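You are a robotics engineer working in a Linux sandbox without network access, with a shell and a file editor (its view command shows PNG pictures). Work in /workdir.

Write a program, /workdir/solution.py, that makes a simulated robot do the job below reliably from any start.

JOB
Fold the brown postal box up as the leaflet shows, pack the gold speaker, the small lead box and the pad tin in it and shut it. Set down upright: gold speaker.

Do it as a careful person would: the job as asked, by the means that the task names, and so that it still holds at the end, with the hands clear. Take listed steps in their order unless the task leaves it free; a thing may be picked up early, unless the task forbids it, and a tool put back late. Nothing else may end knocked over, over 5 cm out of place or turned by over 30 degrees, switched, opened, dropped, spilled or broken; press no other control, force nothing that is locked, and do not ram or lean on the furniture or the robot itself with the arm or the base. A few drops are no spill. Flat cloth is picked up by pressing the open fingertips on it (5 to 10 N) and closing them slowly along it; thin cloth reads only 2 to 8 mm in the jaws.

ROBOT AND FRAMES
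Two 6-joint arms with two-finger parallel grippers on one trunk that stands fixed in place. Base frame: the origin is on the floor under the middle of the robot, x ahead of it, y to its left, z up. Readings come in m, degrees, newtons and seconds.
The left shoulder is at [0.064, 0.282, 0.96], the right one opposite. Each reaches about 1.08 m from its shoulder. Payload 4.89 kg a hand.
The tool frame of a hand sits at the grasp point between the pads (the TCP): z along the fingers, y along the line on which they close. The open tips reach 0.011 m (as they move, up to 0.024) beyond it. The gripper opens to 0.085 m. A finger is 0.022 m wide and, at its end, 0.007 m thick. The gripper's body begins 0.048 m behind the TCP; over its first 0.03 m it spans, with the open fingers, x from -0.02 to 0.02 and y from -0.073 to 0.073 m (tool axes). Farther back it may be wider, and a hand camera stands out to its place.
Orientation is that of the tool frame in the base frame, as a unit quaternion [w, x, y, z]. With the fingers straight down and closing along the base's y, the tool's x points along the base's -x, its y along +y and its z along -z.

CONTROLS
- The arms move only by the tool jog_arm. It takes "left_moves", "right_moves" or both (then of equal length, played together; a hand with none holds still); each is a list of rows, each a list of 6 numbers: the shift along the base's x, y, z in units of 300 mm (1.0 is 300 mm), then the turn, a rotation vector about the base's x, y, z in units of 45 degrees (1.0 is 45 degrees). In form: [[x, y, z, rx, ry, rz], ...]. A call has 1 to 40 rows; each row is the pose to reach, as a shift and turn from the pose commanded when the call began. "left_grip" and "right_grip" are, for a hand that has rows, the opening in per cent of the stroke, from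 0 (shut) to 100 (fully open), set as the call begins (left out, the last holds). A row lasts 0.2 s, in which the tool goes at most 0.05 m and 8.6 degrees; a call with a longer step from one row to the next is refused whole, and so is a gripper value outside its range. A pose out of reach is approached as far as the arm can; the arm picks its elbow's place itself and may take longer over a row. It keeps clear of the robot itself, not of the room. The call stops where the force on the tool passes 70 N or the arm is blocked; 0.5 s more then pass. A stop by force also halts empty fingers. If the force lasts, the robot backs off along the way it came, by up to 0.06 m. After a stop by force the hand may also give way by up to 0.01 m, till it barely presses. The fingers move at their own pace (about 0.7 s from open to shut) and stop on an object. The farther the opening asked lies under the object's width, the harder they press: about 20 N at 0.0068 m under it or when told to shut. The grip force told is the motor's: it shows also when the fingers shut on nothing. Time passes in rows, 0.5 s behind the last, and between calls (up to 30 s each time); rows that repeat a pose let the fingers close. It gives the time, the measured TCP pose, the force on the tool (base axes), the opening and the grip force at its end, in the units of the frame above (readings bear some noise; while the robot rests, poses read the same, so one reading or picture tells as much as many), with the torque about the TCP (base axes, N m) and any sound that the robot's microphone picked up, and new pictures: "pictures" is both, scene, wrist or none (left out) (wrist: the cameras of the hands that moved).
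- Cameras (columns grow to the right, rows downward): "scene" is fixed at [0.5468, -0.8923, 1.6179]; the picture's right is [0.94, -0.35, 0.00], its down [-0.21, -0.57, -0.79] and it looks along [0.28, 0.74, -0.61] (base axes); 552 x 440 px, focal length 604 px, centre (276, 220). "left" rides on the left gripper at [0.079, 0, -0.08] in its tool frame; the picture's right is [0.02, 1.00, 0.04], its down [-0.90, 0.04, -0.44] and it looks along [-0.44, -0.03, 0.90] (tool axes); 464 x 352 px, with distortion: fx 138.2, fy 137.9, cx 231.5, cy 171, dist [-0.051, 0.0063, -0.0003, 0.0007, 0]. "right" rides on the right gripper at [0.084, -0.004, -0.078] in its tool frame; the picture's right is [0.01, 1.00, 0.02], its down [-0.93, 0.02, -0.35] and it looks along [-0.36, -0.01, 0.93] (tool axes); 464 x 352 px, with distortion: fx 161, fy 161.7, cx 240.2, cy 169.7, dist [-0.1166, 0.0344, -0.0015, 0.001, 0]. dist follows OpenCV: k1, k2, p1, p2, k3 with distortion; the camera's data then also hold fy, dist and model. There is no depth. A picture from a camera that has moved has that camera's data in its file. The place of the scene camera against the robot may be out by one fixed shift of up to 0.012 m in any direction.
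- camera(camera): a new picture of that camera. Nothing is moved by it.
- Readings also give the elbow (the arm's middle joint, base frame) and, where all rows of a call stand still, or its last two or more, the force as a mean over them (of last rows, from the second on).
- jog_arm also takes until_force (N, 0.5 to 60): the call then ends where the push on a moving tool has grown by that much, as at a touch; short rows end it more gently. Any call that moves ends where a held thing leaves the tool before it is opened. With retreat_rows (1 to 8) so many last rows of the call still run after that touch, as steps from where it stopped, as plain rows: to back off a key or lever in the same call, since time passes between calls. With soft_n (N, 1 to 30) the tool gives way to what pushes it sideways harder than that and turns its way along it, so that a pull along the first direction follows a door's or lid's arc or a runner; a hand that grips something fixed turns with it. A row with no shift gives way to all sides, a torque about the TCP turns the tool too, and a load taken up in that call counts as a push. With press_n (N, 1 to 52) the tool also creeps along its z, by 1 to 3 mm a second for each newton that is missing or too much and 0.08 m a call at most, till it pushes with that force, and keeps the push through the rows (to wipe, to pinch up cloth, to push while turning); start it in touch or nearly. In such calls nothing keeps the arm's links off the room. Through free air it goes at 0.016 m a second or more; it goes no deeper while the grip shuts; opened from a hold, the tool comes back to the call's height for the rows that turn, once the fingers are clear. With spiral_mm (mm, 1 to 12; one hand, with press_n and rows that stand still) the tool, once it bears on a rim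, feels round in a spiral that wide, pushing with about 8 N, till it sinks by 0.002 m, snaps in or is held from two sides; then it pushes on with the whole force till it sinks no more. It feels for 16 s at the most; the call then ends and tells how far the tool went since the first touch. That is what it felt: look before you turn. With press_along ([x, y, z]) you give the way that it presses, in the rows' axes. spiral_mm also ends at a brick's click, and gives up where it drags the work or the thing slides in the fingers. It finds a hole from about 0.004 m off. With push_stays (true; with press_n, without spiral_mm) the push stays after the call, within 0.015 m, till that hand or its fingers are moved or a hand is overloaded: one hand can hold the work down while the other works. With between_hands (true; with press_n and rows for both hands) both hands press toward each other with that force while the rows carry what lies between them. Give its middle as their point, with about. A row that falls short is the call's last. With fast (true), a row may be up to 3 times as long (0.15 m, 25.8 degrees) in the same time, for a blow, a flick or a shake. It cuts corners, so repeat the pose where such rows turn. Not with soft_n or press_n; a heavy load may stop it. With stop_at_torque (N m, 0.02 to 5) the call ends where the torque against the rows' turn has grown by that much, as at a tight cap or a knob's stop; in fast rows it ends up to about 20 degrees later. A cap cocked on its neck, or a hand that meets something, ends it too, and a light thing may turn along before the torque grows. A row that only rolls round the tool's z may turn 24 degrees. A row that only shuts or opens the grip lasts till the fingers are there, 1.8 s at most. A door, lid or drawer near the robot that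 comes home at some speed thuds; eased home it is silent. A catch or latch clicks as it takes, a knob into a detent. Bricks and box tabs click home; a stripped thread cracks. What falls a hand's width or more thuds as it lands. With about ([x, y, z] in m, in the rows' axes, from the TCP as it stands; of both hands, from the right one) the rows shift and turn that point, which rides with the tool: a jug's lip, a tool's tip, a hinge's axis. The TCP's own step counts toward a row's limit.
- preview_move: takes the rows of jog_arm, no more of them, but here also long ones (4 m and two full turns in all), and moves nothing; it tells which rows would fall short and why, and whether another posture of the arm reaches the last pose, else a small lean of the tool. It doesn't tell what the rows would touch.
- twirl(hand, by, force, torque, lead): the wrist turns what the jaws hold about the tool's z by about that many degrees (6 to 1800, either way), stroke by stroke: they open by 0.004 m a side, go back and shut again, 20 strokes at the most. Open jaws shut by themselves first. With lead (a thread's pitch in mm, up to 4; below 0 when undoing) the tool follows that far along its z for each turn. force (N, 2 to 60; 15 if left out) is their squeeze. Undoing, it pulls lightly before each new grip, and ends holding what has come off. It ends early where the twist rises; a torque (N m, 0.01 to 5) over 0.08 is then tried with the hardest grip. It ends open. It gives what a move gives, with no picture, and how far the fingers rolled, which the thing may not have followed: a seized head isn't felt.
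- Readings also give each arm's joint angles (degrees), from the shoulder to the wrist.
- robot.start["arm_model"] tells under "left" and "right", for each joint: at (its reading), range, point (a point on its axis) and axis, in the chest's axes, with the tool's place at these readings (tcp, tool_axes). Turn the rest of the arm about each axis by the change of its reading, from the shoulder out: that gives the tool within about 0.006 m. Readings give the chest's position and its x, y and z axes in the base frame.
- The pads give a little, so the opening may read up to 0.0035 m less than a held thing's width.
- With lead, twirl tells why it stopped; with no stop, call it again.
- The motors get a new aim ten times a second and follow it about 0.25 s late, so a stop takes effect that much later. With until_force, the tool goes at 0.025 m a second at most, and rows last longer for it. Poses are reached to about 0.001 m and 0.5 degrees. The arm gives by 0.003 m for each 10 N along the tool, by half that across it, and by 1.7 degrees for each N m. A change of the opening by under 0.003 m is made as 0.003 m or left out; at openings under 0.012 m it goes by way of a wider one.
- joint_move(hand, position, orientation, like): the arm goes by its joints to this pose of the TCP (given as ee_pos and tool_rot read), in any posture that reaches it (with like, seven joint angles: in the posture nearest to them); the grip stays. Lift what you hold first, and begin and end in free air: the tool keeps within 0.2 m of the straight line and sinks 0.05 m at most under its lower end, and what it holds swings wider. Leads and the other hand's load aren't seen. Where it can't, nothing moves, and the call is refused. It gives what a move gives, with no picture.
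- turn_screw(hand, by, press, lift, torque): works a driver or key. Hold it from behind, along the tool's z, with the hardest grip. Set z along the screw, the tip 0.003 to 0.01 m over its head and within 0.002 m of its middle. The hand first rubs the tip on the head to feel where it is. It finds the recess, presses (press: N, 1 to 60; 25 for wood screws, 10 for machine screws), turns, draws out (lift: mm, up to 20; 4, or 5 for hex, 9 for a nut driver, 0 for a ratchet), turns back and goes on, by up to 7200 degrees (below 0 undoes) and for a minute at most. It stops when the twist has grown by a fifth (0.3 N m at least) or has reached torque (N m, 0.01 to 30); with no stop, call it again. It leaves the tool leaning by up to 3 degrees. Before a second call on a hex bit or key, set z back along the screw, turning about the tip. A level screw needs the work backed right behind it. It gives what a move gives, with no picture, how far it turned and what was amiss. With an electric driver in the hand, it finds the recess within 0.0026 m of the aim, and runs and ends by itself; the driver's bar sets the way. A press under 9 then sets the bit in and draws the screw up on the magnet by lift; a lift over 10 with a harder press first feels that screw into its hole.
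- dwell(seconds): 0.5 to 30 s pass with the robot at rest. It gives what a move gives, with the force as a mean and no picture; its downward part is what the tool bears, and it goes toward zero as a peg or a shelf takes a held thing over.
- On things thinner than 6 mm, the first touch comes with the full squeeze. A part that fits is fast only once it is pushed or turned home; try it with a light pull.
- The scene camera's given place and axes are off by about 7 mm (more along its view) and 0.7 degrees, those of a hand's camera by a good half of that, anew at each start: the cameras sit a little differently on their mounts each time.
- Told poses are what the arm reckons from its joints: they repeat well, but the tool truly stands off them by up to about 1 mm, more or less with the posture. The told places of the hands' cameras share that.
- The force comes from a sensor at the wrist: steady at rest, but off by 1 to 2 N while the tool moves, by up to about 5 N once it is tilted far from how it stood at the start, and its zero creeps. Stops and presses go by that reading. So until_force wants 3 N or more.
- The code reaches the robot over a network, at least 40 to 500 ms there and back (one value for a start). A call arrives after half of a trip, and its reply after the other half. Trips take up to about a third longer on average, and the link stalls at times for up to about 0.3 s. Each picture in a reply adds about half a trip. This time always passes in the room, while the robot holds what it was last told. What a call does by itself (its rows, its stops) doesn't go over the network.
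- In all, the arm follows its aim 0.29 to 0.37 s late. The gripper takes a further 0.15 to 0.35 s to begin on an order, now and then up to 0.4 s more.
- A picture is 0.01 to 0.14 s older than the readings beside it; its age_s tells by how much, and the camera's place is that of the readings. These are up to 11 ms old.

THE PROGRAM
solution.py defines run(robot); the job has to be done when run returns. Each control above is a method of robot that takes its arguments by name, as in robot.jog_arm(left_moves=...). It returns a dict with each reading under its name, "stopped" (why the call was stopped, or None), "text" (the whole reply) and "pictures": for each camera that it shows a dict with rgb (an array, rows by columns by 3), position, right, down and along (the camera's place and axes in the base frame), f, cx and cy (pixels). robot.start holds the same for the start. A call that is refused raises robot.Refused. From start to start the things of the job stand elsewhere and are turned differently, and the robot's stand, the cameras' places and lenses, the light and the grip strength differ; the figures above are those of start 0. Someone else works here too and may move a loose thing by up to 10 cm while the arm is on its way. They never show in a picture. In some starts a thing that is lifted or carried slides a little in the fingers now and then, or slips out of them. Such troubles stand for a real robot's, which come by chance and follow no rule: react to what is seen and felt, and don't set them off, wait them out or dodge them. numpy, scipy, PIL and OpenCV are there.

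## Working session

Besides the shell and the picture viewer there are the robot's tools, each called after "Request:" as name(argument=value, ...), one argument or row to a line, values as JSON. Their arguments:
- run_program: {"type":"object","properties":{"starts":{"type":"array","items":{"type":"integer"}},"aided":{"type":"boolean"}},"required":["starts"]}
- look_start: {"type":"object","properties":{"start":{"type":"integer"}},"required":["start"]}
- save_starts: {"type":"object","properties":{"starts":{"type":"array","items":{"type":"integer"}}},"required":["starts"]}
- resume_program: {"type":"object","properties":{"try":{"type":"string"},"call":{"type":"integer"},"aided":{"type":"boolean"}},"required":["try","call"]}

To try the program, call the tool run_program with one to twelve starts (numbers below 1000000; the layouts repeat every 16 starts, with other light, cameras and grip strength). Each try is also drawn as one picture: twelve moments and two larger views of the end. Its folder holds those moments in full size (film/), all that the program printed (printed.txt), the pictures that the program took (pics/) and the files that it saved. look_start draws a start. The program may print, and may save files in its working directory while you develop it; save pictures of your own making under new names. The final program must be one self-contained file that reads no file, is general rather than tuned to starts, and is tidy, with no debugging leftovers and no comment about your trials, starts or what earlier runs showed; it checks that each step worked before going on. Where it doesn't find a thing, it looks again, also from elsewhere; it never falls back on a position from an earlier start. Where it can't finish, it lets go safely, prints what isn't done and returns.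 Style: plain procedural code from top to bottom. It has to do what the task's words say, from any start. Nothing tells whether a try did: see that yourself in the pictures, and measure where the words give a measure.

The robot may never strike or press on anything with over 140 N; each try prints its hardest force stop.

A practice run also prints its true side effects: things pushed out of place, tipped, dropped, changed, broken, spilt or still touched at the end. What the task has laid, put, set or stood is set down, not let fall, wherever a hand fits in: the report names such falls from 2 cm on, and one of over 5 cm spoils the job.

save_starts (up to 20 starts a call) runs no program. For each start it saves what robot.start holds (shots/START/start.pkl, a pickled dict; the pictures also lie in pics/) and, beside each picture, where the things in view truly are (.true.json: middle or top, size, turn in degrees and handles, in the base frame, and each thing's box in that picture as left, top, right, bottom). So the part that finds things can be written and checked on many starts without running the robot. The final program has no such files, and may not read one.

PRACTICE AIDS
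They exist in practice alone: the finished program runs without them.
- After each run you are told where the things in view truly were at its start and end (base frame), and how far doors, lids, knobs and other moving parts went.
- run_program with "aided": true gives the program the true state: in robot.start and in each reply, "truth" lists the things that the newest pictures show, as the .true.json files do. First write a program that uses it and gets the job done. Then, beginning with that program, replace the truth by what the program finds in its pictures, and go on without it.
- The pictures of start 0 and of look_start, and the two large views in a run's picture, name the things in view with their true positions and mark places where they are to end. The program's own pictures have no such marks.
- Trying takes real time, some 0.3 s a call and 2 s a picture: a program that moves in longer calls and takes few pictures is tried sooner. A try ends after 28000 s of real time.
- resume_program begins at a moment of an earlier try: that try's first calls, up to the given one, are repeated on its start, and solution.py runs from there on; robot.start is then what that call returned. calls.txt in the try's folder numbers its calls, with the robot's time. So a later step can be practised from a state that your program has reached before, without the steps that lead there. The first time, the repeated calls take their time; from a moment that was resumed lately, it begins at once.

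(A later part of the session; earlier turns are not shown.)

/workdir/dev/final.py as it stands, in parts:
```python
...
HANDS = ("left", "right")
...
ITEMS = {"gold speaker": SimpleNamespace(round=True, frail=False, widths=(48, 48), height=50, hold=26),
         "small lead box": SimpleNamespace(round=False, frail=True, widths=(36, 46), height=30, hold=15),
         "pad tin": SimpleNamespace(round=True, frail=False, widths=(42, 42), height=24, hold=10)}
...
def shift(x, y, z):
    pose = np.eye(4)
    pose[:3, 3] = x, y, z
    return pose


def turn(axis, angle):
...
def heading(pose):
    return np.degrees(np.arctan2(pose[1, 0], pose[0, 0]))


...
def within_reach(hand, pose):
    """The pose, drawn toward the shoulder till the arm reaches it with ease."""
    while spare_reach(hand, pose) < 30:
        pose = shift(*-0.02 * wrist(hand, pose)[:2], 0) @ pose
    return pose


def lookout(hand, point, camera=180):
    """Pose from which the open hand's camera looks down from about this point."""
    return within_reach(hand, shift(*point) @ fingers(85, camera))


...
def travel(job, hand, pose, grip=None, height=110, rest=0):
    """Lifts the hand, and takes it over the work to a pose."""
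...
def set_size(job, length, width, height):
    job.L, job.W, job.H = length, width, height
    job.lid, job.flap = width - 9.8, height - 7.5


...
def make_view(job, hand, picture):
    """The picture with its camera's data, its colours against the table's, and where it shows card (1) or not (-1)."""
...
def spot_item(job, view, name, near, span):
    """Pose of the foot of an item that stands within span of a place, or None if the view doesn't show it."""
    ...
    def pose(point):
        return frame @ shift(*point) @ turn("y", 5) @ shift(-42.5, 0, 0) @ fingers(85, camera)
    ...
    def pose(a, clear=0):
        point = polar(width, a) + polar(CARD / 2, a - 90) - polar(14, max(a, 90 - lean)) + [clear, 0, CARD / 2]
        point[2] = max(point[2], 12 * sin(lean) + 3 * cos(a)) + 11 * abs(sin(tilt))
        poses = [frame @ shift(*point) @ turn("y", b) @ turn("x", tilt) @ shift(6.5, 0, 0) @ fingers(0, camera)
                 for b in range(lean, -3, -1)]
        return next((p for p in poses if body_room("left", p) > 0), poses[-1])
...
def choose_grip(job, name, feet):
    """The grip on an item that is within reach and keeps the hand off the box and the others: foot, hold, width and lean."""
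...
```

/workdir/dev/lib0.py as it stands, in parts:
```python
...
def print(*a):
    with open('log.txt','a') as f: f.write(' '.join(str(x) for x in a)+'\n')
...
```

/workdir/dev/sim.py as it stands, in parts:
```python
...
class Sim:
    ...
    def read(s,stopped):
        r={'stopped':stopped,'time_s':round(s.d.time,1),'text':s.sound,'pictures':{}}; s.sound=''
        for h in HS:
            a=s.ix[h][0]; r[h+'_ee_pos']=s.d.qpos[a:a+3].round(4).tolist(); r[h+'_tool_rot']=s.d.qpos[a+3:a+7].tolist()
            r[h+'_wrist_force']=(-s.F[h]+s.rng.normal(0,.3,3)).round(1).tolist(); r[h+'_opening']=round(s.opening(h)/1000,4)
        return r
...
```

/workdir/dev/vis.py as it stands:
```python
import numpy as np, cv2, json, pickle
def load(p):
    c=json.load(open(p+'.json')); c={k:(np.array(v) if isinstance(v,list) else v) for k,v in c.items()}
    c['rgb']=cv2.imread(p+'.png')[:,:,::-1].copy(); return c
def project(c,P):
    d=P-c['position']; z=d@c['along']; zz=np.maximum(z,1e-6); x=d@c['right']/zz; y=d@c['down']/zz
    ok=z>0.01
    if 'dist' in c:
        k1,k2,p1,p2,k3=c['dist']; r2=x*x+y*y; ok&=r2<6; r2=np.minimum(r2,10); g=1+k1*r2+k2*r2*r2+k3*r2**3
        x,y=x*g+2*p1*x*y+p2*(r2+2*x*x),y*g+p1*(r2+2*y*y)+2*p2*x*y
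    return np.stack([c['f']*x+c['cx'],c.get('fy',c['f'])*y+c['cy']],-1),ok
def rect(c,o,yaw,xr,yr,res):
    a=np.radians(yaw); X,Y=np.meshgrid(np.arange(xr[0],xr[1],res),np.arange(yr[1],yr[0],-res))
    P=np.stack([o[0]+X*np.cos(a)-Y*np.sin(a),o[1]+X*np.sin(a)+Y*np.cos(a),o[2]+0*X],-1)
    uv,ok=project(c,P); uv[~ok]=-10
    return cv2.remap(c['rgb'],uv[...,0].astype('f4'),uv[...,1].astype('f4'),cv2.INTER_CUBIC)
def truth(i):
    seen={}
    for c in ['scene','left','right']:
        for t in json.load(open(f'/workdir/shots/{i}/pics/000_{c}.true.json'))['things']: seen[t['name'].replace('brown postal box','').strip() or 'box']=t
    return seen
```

Request:
run_program(
  starts=[153,84,90,111,122,126,129,149],
  aided=true,
)

```text
start 153: the program crashed; ended at 72 s after 49 calls; force stops 0; side effects: order speaker was dropped, not set down; picture: runs/067_start153/film.png
truly, at the start (base frame, m): brown postal box middle [0.786, 0.164, 0.739], turned -10.0 degrees; gold speaker middle [0.879, -0.179, 0.767], turned -98.0 degrees; brown postal box inside top [0.786, 0.166, 0.741], turned -10.0 degrees; small lead box middle [0.933, -0.116, 0.757], turned -118.0 degrees; pad tin middle [0.983, -0.054, 0.753], turned 111.0 degrees; brown postal box left back ear middle [0.676, 0.276, 0.739], turned to 0.0 degrees (shut 90.0, open 0.0); spray bottle middle [0.828, -0.432, 0.873], turned -143.0 degrees; brown postal box left side middle [0.66, 0.186, 0.739], turned to -0.0 degrees (shut 90.0, open 0.0); brown postal box back wall middle [0.802, 0.258, 0.739], turned to -0.0 degrees (shut 90.0, open 0.0); brown postal box left lid wing middle [0.704, 0.369, 0.739], turned to 0.0 degrees (shut 90.0, open 0.0); brown postal box left front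 ear middle [0.645, 0.095, 0.739], turned to -0.0 degrees (shut 90.0, open 0.0); brown postal box lid middle [0.817, 0.347, 0.739], turned to -0.0 degrees (shut 90.0, open 0.0); brown postal box front wall middle [0.77, 0.071, 0.739], turned to -0.0 degrees (shut 90.0, open 0.0); brown postal box wall top middle [0.765, 0.038, 0.739], turned to 0.0 degrees (shut 90.0, open 0.0); brown postal box inner wall middle [0.759, 0.007, 0.739], turned to 0.0 degrees (shut 90.0, open 0.0); brown postal box lid flap middle [0.831, 0.431, 0.739], turned to -0.0 degrees (shut 90.0, open 0.0)
truly, at the end (base frame, m): brown postal box middle [0.786, 0.164, 0.739], turned -10.0 degrees; gold speaker middle [0.805, 0.067, 0.767], turned -139.0 degrees; brown postal box inside top [0.787, 0.166, 0.741], turned -10.0 degrees; small lead box middle [0.933, -0.117, 0.757], turned -118.0 degrees; pad tin middle [0.983, -0.054, 0.753], turned 111.0 degrees; order tray middle [0.939, -0.141, 0.744], turned 142.0 degrees; brown postal box right front ear middle [0.896, 0.052, 0.739], turned to 0.0 degrees (shut 90.0, open 0.0); brown postal box inner wall middle [0.759, 0.007, 0.739], turned to 0.0 degrees (shut 90.0, open 0.0); brown postal box lid flap middle [0.831, 0.431, 0.739], turned to -0.0 degrees (shut 90.0, open 0.0); brown postal box wall top middle [0.765, 0.038, 0.739], turned to 0.2 degrees (shut 90.0, open 0.0); brown postal box lid middle [0.817, 0.347, 0.739], turned to 0.0 degrees (shut 90.0, open 0.0); spray bottle middle [0.828, -0.432, 0.873], turned -143.0 degrees; brown postal box left lid wing middle [0.704, 0.369, 0.739], turned to 0.0 degrees (shut 90.0, open 0.0); brown postal box front wall middle [0.77, 0.071, 0.739], turned to 0.0 degrees (shut 90.0, open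 0.0); brown postal box right lid wing middle [0.931, 0.33, 0.739], turned to 0.0 degrees (shut 90.0, open 0.0); brown postal box back wall middle [0.802, 0.258, 0.739], turned to -0.0 degrees (shut 90.0, open 0.0)
truly, parts that move: brown postal box left back ear turns from 90 (shut) to 0 (open) degrees: 0 at the start, 0 to 0 on the way, 0 at the end; brown postal box left side turns from 90 (shut) to 0 (open) degrees: -0 at the start, -0 to -0 on the way, 0 at the end; brown postal box back wall turns from 90 (shut) to 0 (open) degrees: -0 at the start, -0 to -0 on the way, -0 at the end; brown postal box left lid wing turns from 90 (shut) to 0 (open) degrees: 0 at the start, 0 to 0 on the way, 0 at the end; brown postal box left front ear turns from 90 (shut) to 0 (open) degrees: -0 at the start, -0 to -0 on the way, 0 at the end; brown postal box lid turns from 90 (shut) to 0 (open) degrees: -0 at the start, -0 to -0 on the way, 0 at the end; brown postal box front wall turns from 90 (shut) to 0 (open) degrees: -0 at the start, -0 to -0 on the way, 0 at the end; brown postal box wall top turns from 90 (shut) to 0 (open) degrees: 0 at the start, 0 to 0.2 on the way, 0.2 at the end
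192, in run
    if not (feet and pick(job, name, feet)): print("no pick", name); continue
                     ~~~~^^^^^^^^^^^^^^^^^
  File "solution.py", line 1029, in pick
    travel(job, "right", within_reach("right", foot @ shift(x, y, 70) @ hold), 85, rest=1)
    ~~~~~~^^^^^^^^^^^^^^^^^^^^^^^^^^^^^^^^^^^^^^^^^^^^^^^^^^^^^^^^^^^^^^^^^^^^^^^^^^^^^^^^
  File "solution.py", line 231, in travel
    move(job, hand, way, grip, rest=rest)
    ~~~~^^^^^^^^^^^^^^^^^^^^^^^^^^^^^^^^^
  File "solution.py", line 214, in move
    return move_hands(job, {hand: path}, {hand: grip}, **options)
  File "solution.py", line 197, in move_hands
    reply = jog(job, {hand: poses[:40] for hand, poses in rows.items()}, grips or {}, options)
  File "solution.py", line 174, in jog
    reply = job.reply = job.robot.jog_arm(**call)
                        ~~~~~~~~~~~~~~~~~^^^^^^^^
           ~~~~~~~~~~~~^^
Refused: row 1 steps farther than a row can; nothing moved

During handling of the above exception, another exception occurred:

Traceback (most recent call last):
  File "solution.py", line 1207, in run
    print(e); let_go(job); before = job.robot.all[-2:]
              ~~~~~~^^^^^
  File "solution.py", line 1157, in let_go
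    move_hands(job, {hand: [measured(job, hand)] for hand in HANDS},
    ~~~~~~~~~~^^^^^^^^^^^^^^^^^^^^^^^^^^^^^^^^^^^^^^^^^^^^^^^^^^^^^^
  File "solution.py", line 197, in move_hands
    reply = jog(job, {hand: poses[:40] for hand, poses in rows.items()}, grips or {}, options)
  File "solution.py", line 174, in jog
    reply = job.reply = job.robot.jog_arm(**call)
                        ~~~~~~~~~~~~~~~~~^^^^^^^^
Refused: row 1 steps farther than a row can; nothing moved

start 84: the program ran to its end; ended at 173 s after 107 calls; force stops 0; side effects: order speaker was dropped, not set down; picture: runs/067_start84/film.png
truly, at the start (base frame, m): brown postal box middle [0.503, 0.137, 0.748], turned -81.0 degrees; gold speaker middle [0.526, -0.134, 0.777], turned -94.0 degrees; brown postal box inside top [0.505, 0.137, 0.75], turned -81.0 degrees; small lead box middle [0.477, -0.213, 0.766], turned -127.0 degrees; pad tin middle [0.455, -0.267, 0.762], turned -150.0 degrees; spray bottle middle [0.687, -0.329, 0.881], turned -142.0 degrees; order tray middle [0.492, -0.196, 0.753], turned -20.0 degrees; brown postal box back wall middle [0.603, 0.153, 0.748], turned to -0.0 degrees (shut 90.0, open 0.0); brown postal box right side middle [0.524, 0.008, 0.748], turned to -0.0 degrees (shut 90.0, open 0.0); brown postal box right back ear middle [0.618, 0.024, 0.748], turned to 0.0 degrees (shut 90.0, open 0.0); brown postal box left side middle [0.483, 0.265, 0.748], turned to -0.0 degrees (shut 90.0, open 0.0); brown postal box front wall middle [0.404, 0.121, 0.748], turned to -0.0 degrees (shut 90.0, open 0.0); brown postal box left back ear middle [0.576, 0.28, 0.748], turned to 0.0 degrees (shut 90.0, open 0.0); brown postal box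 lid middle [0.697, 0.168, 0.748], turned to -0.0 degrees (shut 90.0, open 0.0); brown postal box wall top middle [0.369, 0.115, 0.748], turned to -0.0 degrees (shut 90.0, open 0.0); brown postal box right front ear middle [0.43, -0.007, 0.748], turned to -0.0 degrees (shut 90.0, open 0.0)
truly, at the end (base frame, m): brown postal box middle [0.503, 0.138, 0.748], turned -81.0 degrees; gold speaker middle [0.537, -0.038, 0.771], turned -84.0 degrees; brown postal box inside top [0.505, 0.138, 0.75], turned -81.0 degrees; small lead box middle [0.489, -0.008, 0.768], turned 107.0 degrees; pad tin middle [0.449, -0.212, 0.77], turned -104.0 degrees; order tray middle [0.492, -0.197, 0.753], turned -20.0 degrees; brown postal box right side middle [0.524, 0.009, 0.748], turned to 0.0 degrees (shut 90.0, open 0.0); brown postal box right front ear middle [0.43, -0.006, 0.748], turned to 0.0 degrees (shut 90.0, open 0.0); brown postal box right back ear middle [0.617, 0.024, 0.748], turned to 0.0 degrees (shut 90.0, open 0.0); spray bottle middle [0.687, -0.329, 0.881], turned -142.0 degrees; brown postal box left back ear middle [0.576, 0.281, 0.748], turned to -0.0 degrees (shut 90.0, open 0.0); brown postal box right lid wing middle [0.719, 0.054, 0.748], turned to 0.0 degrees (shut 90.0, open 0.0); brown postal box left side middle [0.483, 0.266, 0.748], turned to 0.0 degrees (shut 90.0, open 0.0); brown postal box front wall middle [0.404, 0.122, 0.748], turned to -0.0 degrees (shut 90.0, open 0.0); brown postal box left lid wing middle [0.682, 0.285, 0.748], turned to 0.0 degrees (shut 90.0, open 0.0); brown postal box wall top middle [0.369, 0.116, 0.748], turned to 0.0 degrees (shut 90.0, open 0.0)
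truly, parts that move: brown postal box back wall turns from 90 (shut) to 0 (open) degrees: -0 at the start, -0 to -0 on the way, -0 at the end; brown postal box right side turns from 90 (shut) to 0 (open) degrees: -0 at the start, -0 to -0 on the way, 0 at the end; brown postal box right back ear turns from 90 (shut) to 0 (open) degrees: 0 at the start, 0 to 0 on the way, 0 at the end; brown postal box left side turns from 90 (shut) to 0 (open) degrees: -0 at the start, -0 to -0 on the way, 0 at the end; brown postal box front wall turns from 90 (shut) to 0 (open) degrees: -0 at the start, -0 to -0 on the way, -0 at the end; brown postal box left back ear turns from 90 (shut) to 0 (open) degrees: 0 at the start, 0 to 0 on the way, -0 at the end; brown postal box lid turns from 90 (shut) to 0 (open) degrees: -0 at the start, -0 to -0 on the way, 0 at the end; brown postal box wall top turns from 90 (shut) to 0 (open) degrees: -0 at the start, -0 to -0 on the way, 0 at the end
gold speaker {'name': 'gold speaker', 'centre': [0.537, -0.038, 0.771], 'size': [0.05, 0.05, 0.052], 'yaw': -84.0, 'tilt': 90, 'foot_top_z': [0.737, 0.806]}
small lead box {'name': 'small lead box', 'centre': [0.489, -0.008, 0.768], 'size': [0.036, 0.046, 0.03], 'yaw': 107.0, 'tilt': 90, 'foot_top_z': [0.75, 0.786]}
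pad tin {'name': 'pad tin', 'centre': [0.449, -0.212, 0.77], 'size': [0.04, 0.04, 0.023], 'yaw': -104.0, 'tilt': 86, 'foot_top_z': [0.748, 0.793]}

start 90: the program ran to its end; ended at 193 s after 108 calls; force stops 0; side effects: order speaker was dropped, not set down; picture: runs/067_start90/film.png
truly, at the start (base frame, m): brown postal box middle [0.64, 0.178, 0.743], turned -110.0 degrees; gold speaker middle [0.588, -0.179, 0.77], turned 41.0 degrees; brown postal box inside top [0.642, 0.177, 0.745], turned -110.0 degrees; small lead box middle [0.59, -0.11, 0.761], turned 18.0 degrees; pad tin middle [0.623, -0.049, 0.757], turned -42.0 degrees; brown postal box left front ear middle [0.594, 0.33, 0.743], turned to -0.0 degrees (shut 90.0, open 0.0); brown postal box wall top middle [0.516, 0.223, 0.743], turned to -0.0 degrees (shut 90.0, open 0.0); brown postal box front wall middle [0.547, 0.212, 0.743], turned to -0.0 degrees (shut 90.0, open 0.0); brown postal box inner wall middle [0.486, 0.234, 0.743], turned to 0.0 degrees (shut 90.0, open 0.0); brown postal box left side middle [0.684, 0.297, 0.743], turned to -0.0 degrees (shut 90.0, open 0.0); order tray middle [0.608, -0.12, 0.748], turned 152.0 degrees; brown postal box left back ear middle [0.774, 0.264, 0.743], turned to 0.0 degrees (shut 90.0, open 0.0); brown postal box right front ear middle [0.506, 0.091, 0.743], turned to -0.0 degrees (shut 90.0, open 0.0); brown postal box back wall middle [0.733, 0.143, 0.743], turned to -0.0 degrees (shut 90.0, open 0.0); brown postal box right side middle [0.596, 0.058, 0.743], turned to -0.0 degrees (shut 90.0, open 0.0); brown postal box right back ear middle [0.686, 0.025, 0.743], turned to 0.0 degrees (shut 90.0, open 0.0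)
truly, at the end (base frame, m): brown postal box middle [0.641, 0.18, 0.743], turned -110.0 degrees; gold speaker middle [0.565, 0.025, 0.766], turned -25.0 degrees; brown postal box inside top [0.643, 0.179, 0.745], turned -110.0 degrees; small lead box middle [0.595, -0.014, 0.775], turned 33.0 degrees; pad tin middle [0.593, 0.123, 0.757], turned 9.0 degrees; brown postal box back wall middle [0.734, 0.146, 0.743], turned to -0.0 degrees (shut 90.0, open 0.0); brown postal box left side middle [0.686, 0.3, 0.743], turned to 0.0 degrees (shut 90.0, open 0.0); brown postal box front wall middle [0.548, 0.215, 0.743], turned to 0.1 degrees (shut 90.0, open 0.0); brown postal box left back ear middle [0.775, 0.266, 0.743], turned to 0.0 degrees (shut 90.0, open 0.0); brown postal box right side middle [0.596, 0.061, 0.743], turned to -0.0 degrees (shut 90.0, open 0.0); brown postal box wall top middle [0.517, 0.226, 0.743], turned to 0.0 degrees (shut 90.0, open 0.0); brown postal box left front ear middle [0.596, 0.333, 0.743], turned to -0.0 degrees (shut 90.0, open 0.0); brown postal box right back ear middle [0.686, 0.027, 0.743], turned to 0.0 degrees (shut 90.0, open 0.0); brown postal box lid middle [0.822, 0.113, 0.743], turned to 0.0 degrees (shut 90.0, open 0.0); brown postal box inner wall middle [0.487, 0.238, 0.744], turned to 0.0 degrees (shut 90.0, open 0.0); brown postal box right front ear middle [0.507, 0.094, 0.743], turned to 0.0 degrees (shut 90.0, open 0.0)
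truly, parts that move: brown postal box left front ear turns from 90 (shut) to 0 (open) degrees: -0 at the start, -0 to -0 on the way, -0 at the end; brown postal box wall top turns from 90 (shut) to 0 (open) degrees: -0 at the start, -0 to -0 on the way, 0 at the end; brown postal box front wall turns from 90 (shut) to 0 (open) degrees: -0 at the start, -0 to 0.1 on the way, 0.1 at the end; brown postal box inner wall turns from 90 (shut) to 0 (open) degrees: 0 at the start, 0 to 0 on the way, 0 at the end; brown postal box left side turns from 90 (shut) to 0 (open) degrees: -0 at the start, -0 to -0 on the way, 0 at the end; brown postal box left back ear turns from 90 (shut) to 0 (open) degrees: 0 at the start, 0 to 0 on the way, 0 at the end; brown postal box right front ear turns from 90 (shut) to 0 (open) degrees: -0 at the start, -0 to -0 on the way, 0 at the end; brown postal box back wall turns from 90 (shut) to 0 (open) degrees: -0 at the start, -0 to -0 on the way, -0 at the end
gold speaker {'name': 'gold speaker', 'centre': [0.566, 0.025, 0.766], 'size': [0.047, 0.047, 0.049], 'yaw': -25.0, 'tilt': 0, 'foot_top_z': [0.742, 0.791]}
small lead box {'name': 'small lead box', 'centre': [0.595, -0.014, 0.775], 'size': [0.036, 0.046, 0.03], 'yaw': 34.0, 'tilt': 47, 'foot_top_z': [0.749, 0.802]}
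pad tin {'name': 'pad tin', 'centre': [0.593, 0.123, 0.757], 'size': [0.043, 0.043, 0.023], 'yaw': 9.0, 'tilt': 0, 'foot_top_z': [0.745, 0.768]}

start 111: the program ran to its end; ended at 225 s after 109 calls; force stops 0; side effects: none; picture: runs/067_start111/film.png
truly, at the start (base frame, m): brown postal box middle [0.505, 0.265, 0.734], turned -64.0 degrees; gold speaker middle [0.596, -0.143, 0.76], turned -105.0 degrees; brown postal box inside top [0.507, 0.266, 0.735], turned -64.0 degrees; small lead box middle [0.566, -0.072, 0.751], turned 71.0 degrees; pad tin middle [0.562, 0.006, 0.749], turned -163.0 degrees; spray bottle middle [0.832, -0.267, 0.867], turned -165.0 degrees; brown postal box left lid wing middle [0.632, 0.455, 0.734], turned to 0.0 degrees (shut 90.0, open 0.0); brown postal box left back ear middle [0.533, 0.421, 0.734], turned to 0.0 degrees (shut 90.0, open 0.0); order tray middle [0.581, -0.087, 0.738], turned -170.0 degrees; brown postal box lid middle [0.68, 0.35, 0.734], turned to -0.0 degrees (shut 90.0, open 0.0); brown postal box lid flap middle [0.76, 0.39, 0.734], turned to -0.0 degrees (shut 90.0, open 0.0); brown postal box back wall middle [0.595, 0.309, 0.734], turned to -0.0 degrees (shut 90.0, open 0.0); brown postal box left side middle [0.449, 0.38, 0.734], turned to -0.0 degrees (shut 90.0, open 0.0); brown postal box right lid wing middle [0.733, 0.249, 0.734], turned to 0.0 degrees (shut 90.0, open 0.0); brown postal box right back ear middle [0.646, 0.191, 0.734], turned to 0.0 degrees (shut 90.0, open 0.0); brown postal box left front ear middle [0.365, 0.339, 0.734], turned to -0.0 degrees (shut 90.0, open 0.0)
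truly, at the end (base frame, m): brown postal box middle [0.506, 0.265, 0.734], turned -64.0 degrees; gold speaker middle [0.506, 0.085, 0.76], turned -59.0 degrees; brown postal box inside top [0.507, 0.265, 0.735], turned -64.0 degrees; small lead box middle [0.518, 0.163, 0.753], turned 61.0 degrees; pad tin middle [0.484, 0.183, 0.757], turned -87.0 degrees; brown postal box back wall middle [0.595, 0.309, 0.734], turned to -0.0 degrees (shut 90.0, open 0.0); brown postal box right side middle [0.562, 0.15, 0.734], turned to -0.0 degrees (shut 90.0, open 0.0); brown postal box right back ear middle [0.646, 0.191, 0.734], turned to 0.0 degrees (shut 90.0, open 0.0); brown postal box front wall middle [0.416, 0.221, 0.734], turned to 0.0 degrees (shut 90.0, open 0.0); brown postal box lid middle [0.68, 0.35, 0.734], turned to 0.0 degrees (shut 90.0, open 0.0); brown postal box right front ear middle [0.478, 0.108, 0.734], turned to 0.0 degrees (shut 90.0, open 0.0); brown postal box left side middle [0.449, 0.38, 0.734], turned to 0.0 degrees (shut 90.0, open 0.0); brown postal box left back ear middle [0.533, 0.421, 0.734], turned to 0.0 degrees (shut 90.0, open 0.0); brown postal box wall top middle [0.385, 0.205, 0.734], turned to -0.0 degrees (shut 90.0, open 0.0); brown postal box right lid wing middle [0.734, 0.249, 0.734], turned to 0.0 degrees (shut 90.0, open 0.0); brown postal box left front ear middle [0.365, 0.338, 0.734], turned to 0.0 degrees (shut 90.0, open 0.0)
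truly, parts that move: brown postal box left lid wing turns from 90 (shut) to 0 (open) degrees: 0 at the start, 0 to 0 on the way, 0 at the end; brown postal box left back ear turns from 90 (shut) to 0 (open) degrees: 0 at the start, 0 to 0 on the way, 0 at the end; brown postal box lid turns from 90 (shut) to 0 (open) degrees: -0 at the start, -0 to -0 on the way, 0 at the end; brown postal box lid flap turns from 90 (shut) to 0 (open) degrees: -0 at the start, -0 to -0 on the way, -0 at the end; brown postal box back wall turns from 90 (shut) to 0 (open) degrees: -0 at the start, -0 to -0 on the way, -0 at the end; brown postal box left side turns from 90 (shut) to 0 (open) degrees: -0 at the start, -0 to -0 on the way, 0 at the end; brown postal box right lid wing turns from 90 (shut) to 0 (open) degrees: 0 at the start, 0 to 0 on the way, 0 at the end; brown postal box right back ear turns from 90 (shut) to 0 (open) degrees: 0 at the start, 0 to 0 on the way, 0 at the end
gold speaker {'name': 'gold speaker', 'centre': [0.506, 0.085, 0.76], 'size': [0.047, 0.047, 0.049], 'yaw': -59.0, 'tilt': 15, 'foot_top_z': [0.73, 0.79]}
small lead box {'name': 'small lead box', 'centre': [0.518, 0.163, 0.753], 'size': [0.036, 0.046, 0.03], 'yaw': 70.0, 'tilt': 90, 'foot_top_z': [0.735, 0.771]}
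pad tin {'name': 'pad tin', 'centre': [0.484, 0.183, 0.757], 'size': [0.044, 0.044, 0.026], 'yaw': -87.0, 'tilt': 87, 'foot_top_z': [0.727, 0.786]}

start 122: the program ran to its end; ended at 154 s after 101 calls; force stops 0; side effects: order lead was dropped, not set down; picture: runs/067_start122/film.png
truly, at the start (base frame, m): brown postal box middle [0.64, 0.178, 0.743], turned -110.0 degrees; gold speaker middle [0.588, -0.179, 0.77], turned 41.0 degrees; brown postal box inside top [0.642, 0.177, 0.745], turned -110.0 degrees; small lead box middle [0.59, -0.11, 0.761], turned 18.0 degrees; pad tin middle [0.623, -0.049, 0.757], turned -42.0 degrees; brown postal box left side middle [0.684, 0.297, 0.743], turned to -0.0 degrees (shut 90.0, open 0.0); brown postal box left front ear middle [0.594, 0.33, 0.743], turned to -0.0 degrees (shut 90.0, open 0.0); order tray middle [0.608, -0.12, 0.748], turned 152.0 degrees; brown postal box left back ear middle [0.774, 0.264, 0.743], turned to 0.0 degrees (shut 90.0, open 0.0); brown postal box front wall middle [0.547, 0.212, 0.743], turned to -0.0 degrees (shut 90.0, open 0.0); brown postal box back wall middle [0.733, 0.143, 0.743], turned to -0.0 degrees (shut 90.0, open 0.0); brown postal box wall top middle [0.516, 0.223, 0.743], turned to -0.0 degrees (shut 90.0, open 0.0); brown postal box left lid wing middle [0.864, 0.218, 0.743], turned to 0.0 degrees (shut 90.0, open 0.0); brown postal box inner wall middle [0.486, 0.234, 0.743], turned to 0.0 degrees (shut 90.0, open 0.0); brown postal box right side middle [0.596, 0.058, 0.743], turned to -0.0 degrees (shut 90.0, open 0.0); brown postal box right back ear middle [0.686, 0.025, 0.743], turned to 0.0 degrees (shut 90.0, open 0.0)
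truly, at the end (base frame, m): brown postal box middle [0.64, 0.178, 0.743], turned -110.0 degrees; gold speaker middle [0.543, -0.153, 0.773], turned 55.0 degrees; brown postal box inside top [0.642, 0.178, 0.745], turned -110.0 degrees; small lead box middle [0.597, 0.08, 0.76], turned 40.0 degrees; pad tin middle [0.591, 0.133, 0.757], turned -76.0 degrees; brown postal box right back ear middle [0.686, 0.026, 0.744], turned to 0.0 degrees (shut 90.0, open 0.0); brown postal box left side middle [0.685, 0.298, 0.743], turned to 0.0 degrees (shut 90.0, open 0.0); brown postal box right lid wing middle [0.784, 0.003, 0.743], turned to 0.0 degrees (shut 90.0, open 0.0); brown postal box left back ear middle [0.774, 0.265, 0.743], turned to 0.0 degrees (shut 90.0, open 0.0); brown postal box left front ear middle [0.595, 0.331, 0.743], turned to 0.0 degrees (shut 90.0, open 0.0); brown postal box right side middle [0.596, 0.059, 0.744], turned to 0.5 degrees (shut 90.0, open 0.0); brown postal box back wall middle [0.733, 0.144, 0.743], turned to 0.0 degrees (shut 90.0, open 0.0); brown postal box lid middle [0.821, 0.111, 0.743], turned to -0.0 degrees (shut 90.0, open 0.0); order tray middle [0.606, -0.119, 0.748], turned 151.0 degrees; brown postal box left lid wing middle [0.864, 0.218, 0.743], turned to 0.0 degrees (shut 90.0, open 0.0); brown postal box lid flap middle [0.905, 0.081, 0.743], turned to -0.0 degrees (shut 90.0, open 0.0)
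truly, parts that move: brown postal box left side turns from 90 (shut) to 0 (open) degrees: -0 at the start, -0 to -0 on the way, 0 at the end; brown postal box left front ear turns from 90 (shut) to 0 (open) degrees: -0 at the start, -0 to -0 on the way, 0 at the end; brown postal box left back ear turns from 90 (shut) to 0 (open) degrees: 0 at the start, 0 to 0 on the way, 0 at the end; brown postal box front wall turns from 90 (shut) to 0 (open) degrees: -0 at the start, -0 to -0 on the way, 0 at the end; brown postal box back wall turns from 90 (shut) to 0 (open) degrees: -0 at the start, -0 to -0 on the way, 0 at the end; brown postal box wall top turns from 90 (shut) to 0 (open) degrees: -0 at the start, -0 to -0 on the way, -0 at the end; brown postal box left lid wing turns from 90 (shut) to 0 (open) degrees: 0 at the start, 0 to 0 on the way, 0 at the end; brown postal box inner wall turns from 90 (shut) to 0 (open) degrees: 0 at the start, 0 to 0 on the way, 0 at the end
gold speaker {'name': 'gold speaker', 'centre': [0.543, -0.153, 0.773], 'size': [0.047, 0.047, 0.049], 'yaw': 55.0, 'tilt': 77, 'foot_top_z': [0.739, 0.808]}
small lead box {'name': 'small lead box', 'centre': [0.598, 0.081, 0.76], 'size': [0.036, 0.046, 0.03], 'yaw': 38.0, 'tilt': 0, 'foot_top_z': [0.745, 0.775]}
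row 1 steps farther than a row can; nothing moved

start 126: the program ran to its end; ended at 157 s after 107 calls; force stops 0; side effects: order speaker was dropped, not set down; picture: runs/067_start126/film.png
truly, at the start (base frame, m): brown postal box middle [0.379, 0.193, 0.743], turned -85.0 degrees; gold speaker middle [0.316, -0.17, 0.77], turned -6.0 degrees; brown postal box inside top [0.38, 0.193, 0.744], turned -85.0 degrees; small lead box middle [0.386, -0.154, 0.76], turned 2.0 degrees; pad tin middle [0.439, -0.115, 0.757], turned 21.0 degrees; order tray middle [0.383, -0.135, 0.747], turned 114.0 degrees; brown postal box left lid wing middle [0.547, 0.325, 0.743], turned to 0.0 degrees (shut 90.0, open 0.0); postal box leaflet middle [0.865, 0.26, 0.874], turned -86.0 degrees; brown postal box lid flap middle [0.634, 0.214, 0.743], turned to -0.0 degrees (shut 90.0, open 0.0); brown postal box lid middle [0.553, 0.207, 0.743], turned to -0.0 degrees (shut 90.0, open 0.0); brown postal box left back ear middle [0.454, 0.33, 0.743], turned to 0.0 degrees (shut 90.0, open 0.0); brown postal box right back ear middle [0.476, 0.07, 0.743], turned to 0.0 degrees (shut 90.0, open 0.0); brown postal box back wall middle [0.469, 0.2, 0.743], turned to -0.0 degrees (shut 90.0, open 0.0); brown postal box right lid wing middle [0.566, 0.09, 0.743], turned to 0.0 degrees (shut 90.0, open 0.0); brown postal box right side middle [0.39, 0.063, 0.743], turned to -0.0 degrees (shut 90.0, open 0.0); spray bottle middle [0.877, -0.131, 0.876], turned -55.0 degrees
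truly, at the end (base frame, m): brown postal box middle [0.379, 0.193, 0.743], turned -85.0 degrees; gold speaker middle [0.329, 0.043, 0.769], turned -55.0 degrees; brown postal box inside top [0.38, 0.193, 0.744], turned -85.0 degrees; small lead box middle [0.426, -0.018, 0.756], turned 106.0 degrees; pad tin middle [0.368, 0.068, 0.756], turned 19.0 degrees; brown postal box back wall middle [0.469, 0.2, 0.743], turned to 0.4 degrees (shut 90.0, open 0.0); brown postal box right back ear middle [0.476, 0.07, 0.743], turned to 0.2 degrees (shut 90.0, open 0.0); brown postal box right side middle [0.39, 0.063, 0.743], turned to -0.0 degrees (shut 90.0, open 0.0); brown postal box lid middle [0.553, 0.208, 0.743], turned to -0.5 degrees (shut 90.0, open 0.0); brown postal box right lid wing middle [0.566, 0.091, 0.743], turned to 0.1 degrees (shut 90.0, open 0.0); brown postal box front wall middle [0.289, 0.185, 0.743], turned to 0.5 degrees (shut 90.0, open 0.0); brown postal box right front ear middle [0.302, 0.055, 0.743], turned to 0.0 degrees (shut 90.0, open 0.0); brown postal box wall top middle [0.256, 0.182, 0.743], turned to -0.0 degrees (shut 90.0, open 0.0); brown postal box left back ear middle [0.454, 0.33, 0.743], turned to 0.2 degrees (shut 90.0, open 0.0); brown postal box left side middle [0.368, 0.323, 0.743], turned to 0.0 degrees (shut 90.0, open 0.0); brown postal box lid flap middle [0.634, 0.214, 0.743], turned to 0.0 degrees (shut 90.0, open 0.0)
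truly, parts that move: brown postal box left lid wing turns from 90 (shut) to 0 (open) degrees: 0 at the start, 0 to 0 on the way, 0 at the end; brown postal box lid flap turns from 90 (shut) to 0 (open) degrees: -0 at the start, -0 to -0 on the way, 0 at the end; brown postal box lid turns from 90 (shut) to 0 (open) degrees: -0 at the start, -0.5 to 0.1 on the way, -0.5 at the end; brown postal box left back ear turns from 90 (shut) to 0 (open) degrees: 0 at the start, 0 to 0.2 on the way, 0.2 at the end; brown postal box right back ear turns from 90 (shut) to 0 (open) degrees: 0 at the start, 0 to 0.2 on the way, 0.2 at the end; brown postal box back wall turns from 90 (shut) to 0 (open) degrees: -0 at the start, -0.1 to 0.4 on the way, 0.4 at the end; brown postal box right lid wing turns from 90 (shut) to 0 (open) degrees: 0 at the start, 0 to 0.1 on the way, 0.1 at the end; brown postal box right side turns from 90 (shut) to 0 (open) degrees: -0 at the start, -0 to -0 on the way, -0 at the end
gold speaker {'name': 'gold speaker', 'centre': [0.329, 0.043, 0.769], 'size': [0.048, 0.048, 0.049], 'yaw': -55.0, 'tilt': 0, 'foot_top_z': [0.744, 0.794]}
small lead box {'name': 'small lead box', 'centre': [0.426, -0.018, 0.756], 'size': [0.036, 0.046, 0.03], 'yaw': 106.0, 'tilt': 180, 'foot_top_z': [0.741, 0.771]}
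pad tin {'name': 'pad tin', 'centre': [0.368, 0.068, 0.756], 'size': [0.043, 0.043, 0.024], 'yaw': 19.0, 'tilt': 0, 'foot_top_z': [0.744, 0.768]}

start 129: the program ran to its end; ended at 169 s after 107 calls; force stops 0; side effects: order speaker was dropped, not set down; picture: runs/067_start129/film.png
truly, at the start (base frame, m): brown postal box middle [0.489, 0.056, 0.744], turned -64.0 degrees; gold speaker middle [0.48, -0.19, 0.772], turned 146.0 degrees; brown postal box inside top [0.49, 0.057, 0.745], turned -64.0 degrees; small lead box middle [0.564, -0.212, 0.761], turned -76.0 degrees; pad tin middle [0.642, -0.177, 0.759], turned -130.0 degrees; brown postal box back wall middle [0.576, 0.098, 0.744], turned to -0.0 degrees (shut 90.0, open 0.0); brown postal box lid middle [0.659, 0.138, 0.744], turned to -0.0 degrees (shut 90.0, open 0.0); brown postal box left back ear middle [0.511, 0.219, 0.744], turned to 0.0 degrees (shut 90.0, open 0.0); brown postal box left lid wing middle [0.608, 0.251, 0.744], turned to 0.0 degrees (shut 90.0, open 0.0); spray bottle middle [0.522, -0.475, 0.877], turned -133.0 degrees; brown postal box left side middle [0.429, 0.179, 0.744], turned to -0.0 degrees (shut 90.0, open 0.0); brown postal box lid flap middle [0.737, 0.176, 0.744], turned to -0.0 degrees (shut 90.0, open 0.0); brown postal box right lid wing middle [0.715, 0.028, 0.744], turned to 0.0 degrees (shut 90.0, open 0.0); brown postal box right back ear middle [0.63, -0.027, 0.744], turned to 0.0 degrees (shut 90.0, open 0.0); order tray middle [0.569, -0.187, 0.748], turned 107.0 degrees; brown postal box right side middle [0.548, -0.067, 0.744], turned to -0.0 degrees (shut 90.0, open 0.0)
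truly, at the end (base frame, m): brown postal box middle [0.489, 0.056, 0.744], turned -64.0 degrees; gold speaker middle [0.453, -0.027, 0.771], turned 144.0 degrees; brown postal box inside top [0.49, 0.057, 0.745], turned -64.0 degrees; small lead box middle [0.505, -0.027, 0.768], turned -112.0 degrees; pad tin middle [0.502, 0.049, 0.764], turned 127.0 degrees; brown postal box back wall middle [0.576, 0.098, 0.744], turned to 0.0 degrees (shut 90.0, open 0.0); brown postal box lid middle [0.659, 0.138, 0.744], turned to -0.0 degrees (shut 90.0, open 0.0); brown postal box left back ear middle [0.512, 0.219, 0.744], turned to 0.0 degrees (shut 90.0, open 0.0); brown postal box left lid wing middle [0.608, 0.251, 0.744], turned to 0.0 degrees (shut 90.0, open 0.0); brown postal box left side middle [0.429, 0.179, 0.744], turned to 0.0 degrees (shut 90.0, open 0.0); brown postal box right back ear middle [0.63, -0.027, 0.744], turned to 0.0 degrees (shut 90.0, open 0.0); brown postal box right lid wing middle [0.715, 0.028, 0.744], turned to 0.0 degrees (shut 90.0, open 0.0); brown postal box lid flap middle [0.737, 0.176, 0.744], turned to 0.0 degrees (shut 90.0, open 0.0); brown postal box right side middle [0.548, -0.067, 0.744], turned to 0.0 degrees (shut 90.0, open 0.0); brown postal box front wall middle [0.401, 0.014, 0.744], turned to 0.0 degrees (shut 90.0, open 0.0); brown postal box left front ear middle [0.345, 0.139, 0.744], turned to 0.0 degrees (shut 90.0, open 0.0)
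truly, parts that move: brown postal box back wall turns from 90 (shut) to 0 (open) degrees: -0 at the start, -0 to -0 on the way, 0 at the end; brown postal box lid turns from 90 (shut) to 0 (open) degrees: -0 at the start, -0 to -0 on the way, -0 at the end; brown postal box left back ear turns from 90 (shut) to 0 (open) degrees: 0 at the start, 0 to 0 on the way, 0 at the end; brown postal box left lid wing turns from 90 (shut) to 0 (open) degrees: 0 at the start, 0 to 0 on the way, 0 at the end; brown postal box left side turns from 90 (shut) to 0 (open) degrees: -0 at the start, -0 to -0 on the way, 0 at the end; brown postal box lid flap turns from 90 (shut) to 0 (open) degrees: -0 at the start, -0 to -0 on the way, 0 at the end; brown postal box right lid wing turns from 90 (shut) to 0 (open) degrees: 0 at the start, 0 to 0 on the way, 0 at the end; brown postal box right back ear turns from 90 (shut) to 0 (open) degrees: 0 at the start, 0 to 0 on the way, 0 at the end
gold speaker {'name': 'gold speaker', 'centre': [0.453, -0.027, 0.771], 'size': [0.05, 0.05, 0.052], 'yaw': 144.0, 'tilt': 0, 'foot_top_z': [0.745, 0.797]}
small lead box {'name': 'small lead box', 'centre': [0.505, -0.027, 0.768], 'size': [0.036, 0.046, 0.03], 'yaw': -112.0, 'tilt': 90, 'foot_top_z': [0.745, 0.791]}
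pad tin {'name': 'pad tin', 'centre': [0.502, 0.049, 0.764], 'size': [0.038, 0.038, 0.025], 'yaw': 127.0, 'tilt': 86, 'foot_top_z': [0.742, 0.786]}

start 149: the program ran to its end; ended at 171 s after 107 calls; force stops 0; side effects: order speaker was dropped, not set down; order lead was dropped, not set down; picture: runs/067_start149/film.png
truly, at the start (base frame, m): brown postal box middle [0.449, 0.295, 0.733], turned -7.0 degrees; gold speaker middle [0.37, -0.054, 0.76], turned 20.0 degrees; brown postal box inside top [0.449, 0.296, 0.734], turned -7.0 degrees; small lead box middle [0.472, -0.065, 0.75], turned 177.0 degrees; pad tin middle [0.534, -0.055, 0.748], turned -69.0 degrees; postal box leaflet middle [0.835, 0.329, 0.864], turned -89.0 degrees; brown postal box right back ear middle [0.59, 0.37, 0.733], turned to 0.0 degrees (shut 90.0, open 0.0); brown postal box right lid wing middle [0.589, 0.473, 0.733], turned to 0.0 degrees (shut 90.0, open 0.0); order tray middle [0.463, -0.051, 0.737], turned 84.0 degrees; brown postal box right side middle [0.579, 0.279, 0.733], turned to -0.0 degrees (shut 90.0, open 0.0); brown postal box back wall middle [0.461, 0.392, 0.733], turned to -0.0 degrees (shut 90.0, open 0.0); brown postal box lid middle [0.472, 0.484, 0.733], turned to -0.0 degrees (shut 90.0, open 0.0); brown postal box inner wall middle [0.429, 0.128, 0.733], turned to 0.0 degrees (shut 90.0, open 0.0); brown postal box right front ear middle [0.568, 0.187, 0.733], turned to -0.0 degrees (shut 90.0, open 0.0); brown postal box lid flap middle [0.482, 0.571, 0.733], turned to -0.0 degrees (shut 90.0, open 0.0); brown postal box wall top middle [0.433, 0.162, 0.733], turned to 0.0 degrees (shut 90.0, open 0.0)
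truly, at the end (base frame, m): brown postal box middle [0.449, 0.295, 0.733], turned -7.0 degrees; gold speaker middle [0.375, -0.034, 0.759], turned 28.0 degrees; brown postal box inside top [0.449, 0.296, 0.735], turned -7.0 degrees; small lead box middle [0.455, 0.108, 0.753], turned 85.0 degrees; pad tin middle [0.438, 0.201, 0.747], turned -97.0 degrees; brown postal box right side middle [0.58, 0.279, 0.733], turned to 0.0 degrees (shut 90.0, open 0.0); brown postal box front wall middle [0.437, 0.197, 0.733], turned to 0.0 degrees (shut 90.0, open 0.0); brown postal box right front ear middle [0.568, 0.187, 0.733], turned to 0.0 degrees (shut 90.0, open 0.0); brown postal box right back ear middle [0.59, 0.37, 0.733], turned to 0.0 degrees (shut 90.0, open 0.0); brown postal box back wall middle [0.461, 0.392, 0.733], turned to 0.0 degrees (shut 90.0, open 0.0); brown postal box wall top middle [0.433, 0.162, 0.733], turned to 0.0 degrees (shut 90.0, open 0.0); brown postal box inner wall middle [0.429, 0.128, 0.733], turned to -0.0 degrees (shut 90.0, open 0.0); brown postal box left side middle [0.319, 0.31, 0.733], turned to 0.0 degrees (shut 90.0, open 0.0); brown postal box left front ear middle [0.308, 0.218, 0.733], turned to 0.0 degrees (shut 90.0, open 0.0); brown postal box lid middle [0.472, 0.484, 0.733], turned to -0.0 degrees (shut 90.0, open 0.0); brown postal box right lid wing middle [0.589, 0.473, 0.733], turned to 0.0 degrees (shut 90.0, open 0.0)
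truly, parts that move: brown postal box right back ear turns from 90 (shut) to 0 (open) degrees: 0 at the start, 0 to 0 on the way, 0 at the end; brown postal box right lid wing turns from 90 (shut) to 0 (open) degrees: 0 at the start, 0 to 0 on the way, 0 at the end; brown postal box right side turns from 90 (shut) to 0 (open) degrees: -0 at the start, -0 to -0 on the way, 0 at the end; brown postal box back wall turns from 90 (shut) to 0 (open) degrees: -0 at the start, -0 to -0 on the way, 0 at the end; brown postal box lid turns from 90 (shut) to 0 (open) degrees: -0 at the start, -0 to -0 on the way, -0 at the end; brown postal box inner wall turns from 90 (shut) to 0 (open) degrees: 0 at the start, 0 to 0 on the way, -0 at the end; brown postal box right front ear turns from 90 (shut) to 0 (open) degrees: -0 at the start, -0 to -0 on the way, 0 at the end; brown postal box lid flap turns from 90 (shut) to 0 (open) degrees: -0 at the start, -0 to -0 on the way, -0 at the end
gold speaker {'name': 'gold speaker', 'centre': [0.375, -0.035, 0.759], 'size': [0.048, 0.048, 0.05], 'yaw': 28.0, 'tilt': 90, 'foot_top_z': [0.725, 0.793]}
small lead box {'name': 'small lead box', 'centre': [0.455, 0.108, 0.752], 'size': [0.036, 0.046, 0.03], 'yaw': 175.0, 'tilt': 90, 'foot_top_z': [0.734, 0.77]}
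pad tin {'name': 'pad tin', 'centre': [0.438, 0.201, 0.747], 'size': [0.044, 0.044, 0.025], 'yaw': -97.0, 'tilt': 0, 'foot_top_z': [0.734, 0.759]}
```

```bash
cd /workdir && tail -8 runs/067_start153/calls.txt; tail -22 runs/067_start122/calls.txt | tr '\n' ';'; cat runs/067_start153/printed.txt | head -8; cat > tmp/r.py <<'E'
exec(open('/workdir/dev/v.py').read())
P=[p for p in sorted(glob.glob('runs/067_start153/pics/*.png')) if '/000_' not in p]
job=SimpleNamespace(white={},brown=dict.fromkeys(HANDS,.1),folds={},mount=dict.fromkeys(HANDS,np.zeros(6)),box=shift(786,164,737.5)@turn('z',-10),sounds='',picked_at=None,packed={}); set_size(job,197,131,58.5)
V=[make_view(job,p[:-4].split('_')[-1],vis.load(p[:-4])) for p in P]
v=V[-1]; print(v.hand,v.pose[:3,3])
class R:
    def jog_arm(s,**k):
        r=np.vstack([np.zeros(6),k['right_moves']]); 
        for a,b in zip(r,r[1:]): print(b.round(3),'%.1f %.2f %.2f'%(300*np.linalg.norm((b-a)[:3]),45*np.linalg.norm((b-a)[3:]),np.degrees((Rotation.from_rotvec(b[3:]*45,degrees=True)*Rotation.from_rotvec(a[3:]*45,degrees=True).inv()).magnitude())))
        return dict(text='',stopped=None)
job.robot=R(); job.aim={'right':lookout('right',[v.pose[0,3]+84,v.pose[1,3],job.box[2,3]+190])}
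feet={n:spot_item(job,v,n,[880,-150],230) for n in ITEMS}; feet={k:f for k,f in feet.items() if f is not None}; print({k:f[:3,3] for k,f in feet.items()})
foot,hold,width,lean=choose_grip(job,'small lead box',feet); print(heading(foot),width,lean)
travel(job, "right", within_reach("right", foot @ shift(-40, 0, 70) @ hold), 85, rest=1)
E
python3 tmp/r.py
```

```text
39 62.6 s jog_arm
40 62.6 s camera
41 62.7 s camera
42 65.0 s jog_arm
43 67.3 s jog_arm
44 67.4 s camera
45 71.2 s jog_arm
46 72.3 s jog_arm
79 122.6 s camera;80 123.7 s jog_arm;81 125.8 s jog_arm;82 125.9 s camera;83 127.2 s jog_arm;84 128.4 s jog_arm;85 131.1 s jog_arm;86 131.1 s camera;87 133.5 s jog_arm;88 133.5 s camera;89 135.1 s jog_arm;90 138.0 s jog_arm;91 140.3 s jog_arm;92 141.8 s jog_arm;93 144.0 s jog_arm;94 146.1 s jog_arm;95 148.0 s jog_arm;96 149.7 s jog_arm;97 151.3 s jog_arm;98 153.7 s jog_arm;99 153.7 s camera;100 153.8 s camera;row 1 steps farther than a row can; nothing moved
row 1 steps farther than a row can; nothing moved
Traceback (most recent call last):
  File "solution.py", line 1192, in run
    if not (feet and pick(job, name, feet)): print("no pick", name); continue
                     ~~~~^^^^^^^^^^^^^^^^^
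  File "solution.py", line 1029, in pick
    travel(job, "right", within_reach("right", foot @ shift(x, y, 70) @ hold), 85, rest=1)
right [ 761.2 -147.7  950.9]
{'small lead box': array([ 932.57, -113.86,  741.5 ]), 'pad tin': array([975.29, -54.71, 741.5 ])}
62.999999999999986 46 8
[ 0.02 -0.   -0.02  0.01  0.   -0.19] 6.8 8.37 8.37
[ 0.03 -0.   -0.03  0.03  0.   -0.37] 6.8 8.37 8.37
[ 0.05 -0.   -0.05  0.04  0.   -0.56] 6.8 8.37 8.37
[ 0.07 -0.   -0.06  0.05  0.   -0.74] 6.8 8.37 8.37
[ 0.08 -0.   -0.08  0.07  0.   -0.93] 6.8 8.37 8.37
[ 0.1  -0.01 -0.1   0.08  0.   -1.11] 6.8 8.37 8.37
[ 0.11 -0.01 -0.11  0.09  0.01 -1.3 ] 6.8 8.37 8.37
[ 0.13 -0.01 -0.13  0.1   0.02 -1.49] 6.8 8.38 8.37
[ 0.15 -0.01 -0.14  0.12  0.03 -1.67] 6.8 8.38 8.37
[ 0.16 -0.01 -0.16  0.13  0.05 -1.85] 6.8 8.38 8.37
[ 0.18 -0.01 -0.17  0.14  0.06 -2.04] 6.8 8.38 8.37
[ 0.2  -0.01 -0.19  0.16  0.08 -2.23] 6.8 8.38 8.37
[ 0.21 -0.01 -0.21  0.17  0.1  -2.41] 6.8 8.38 8.37
[ 0.23 -0.01 -0.22  0.18  0.11 -2.6 ] 6.8 8.38 8.37
[ 0.23 -0.01 -0.3   0.18  0.11 -2.6 ] 22.3 0.00 0.00
[ 0.23 -0.01 -0.3   0.18  0.11 -2.6 ] 0.0 0.00 0.00
```

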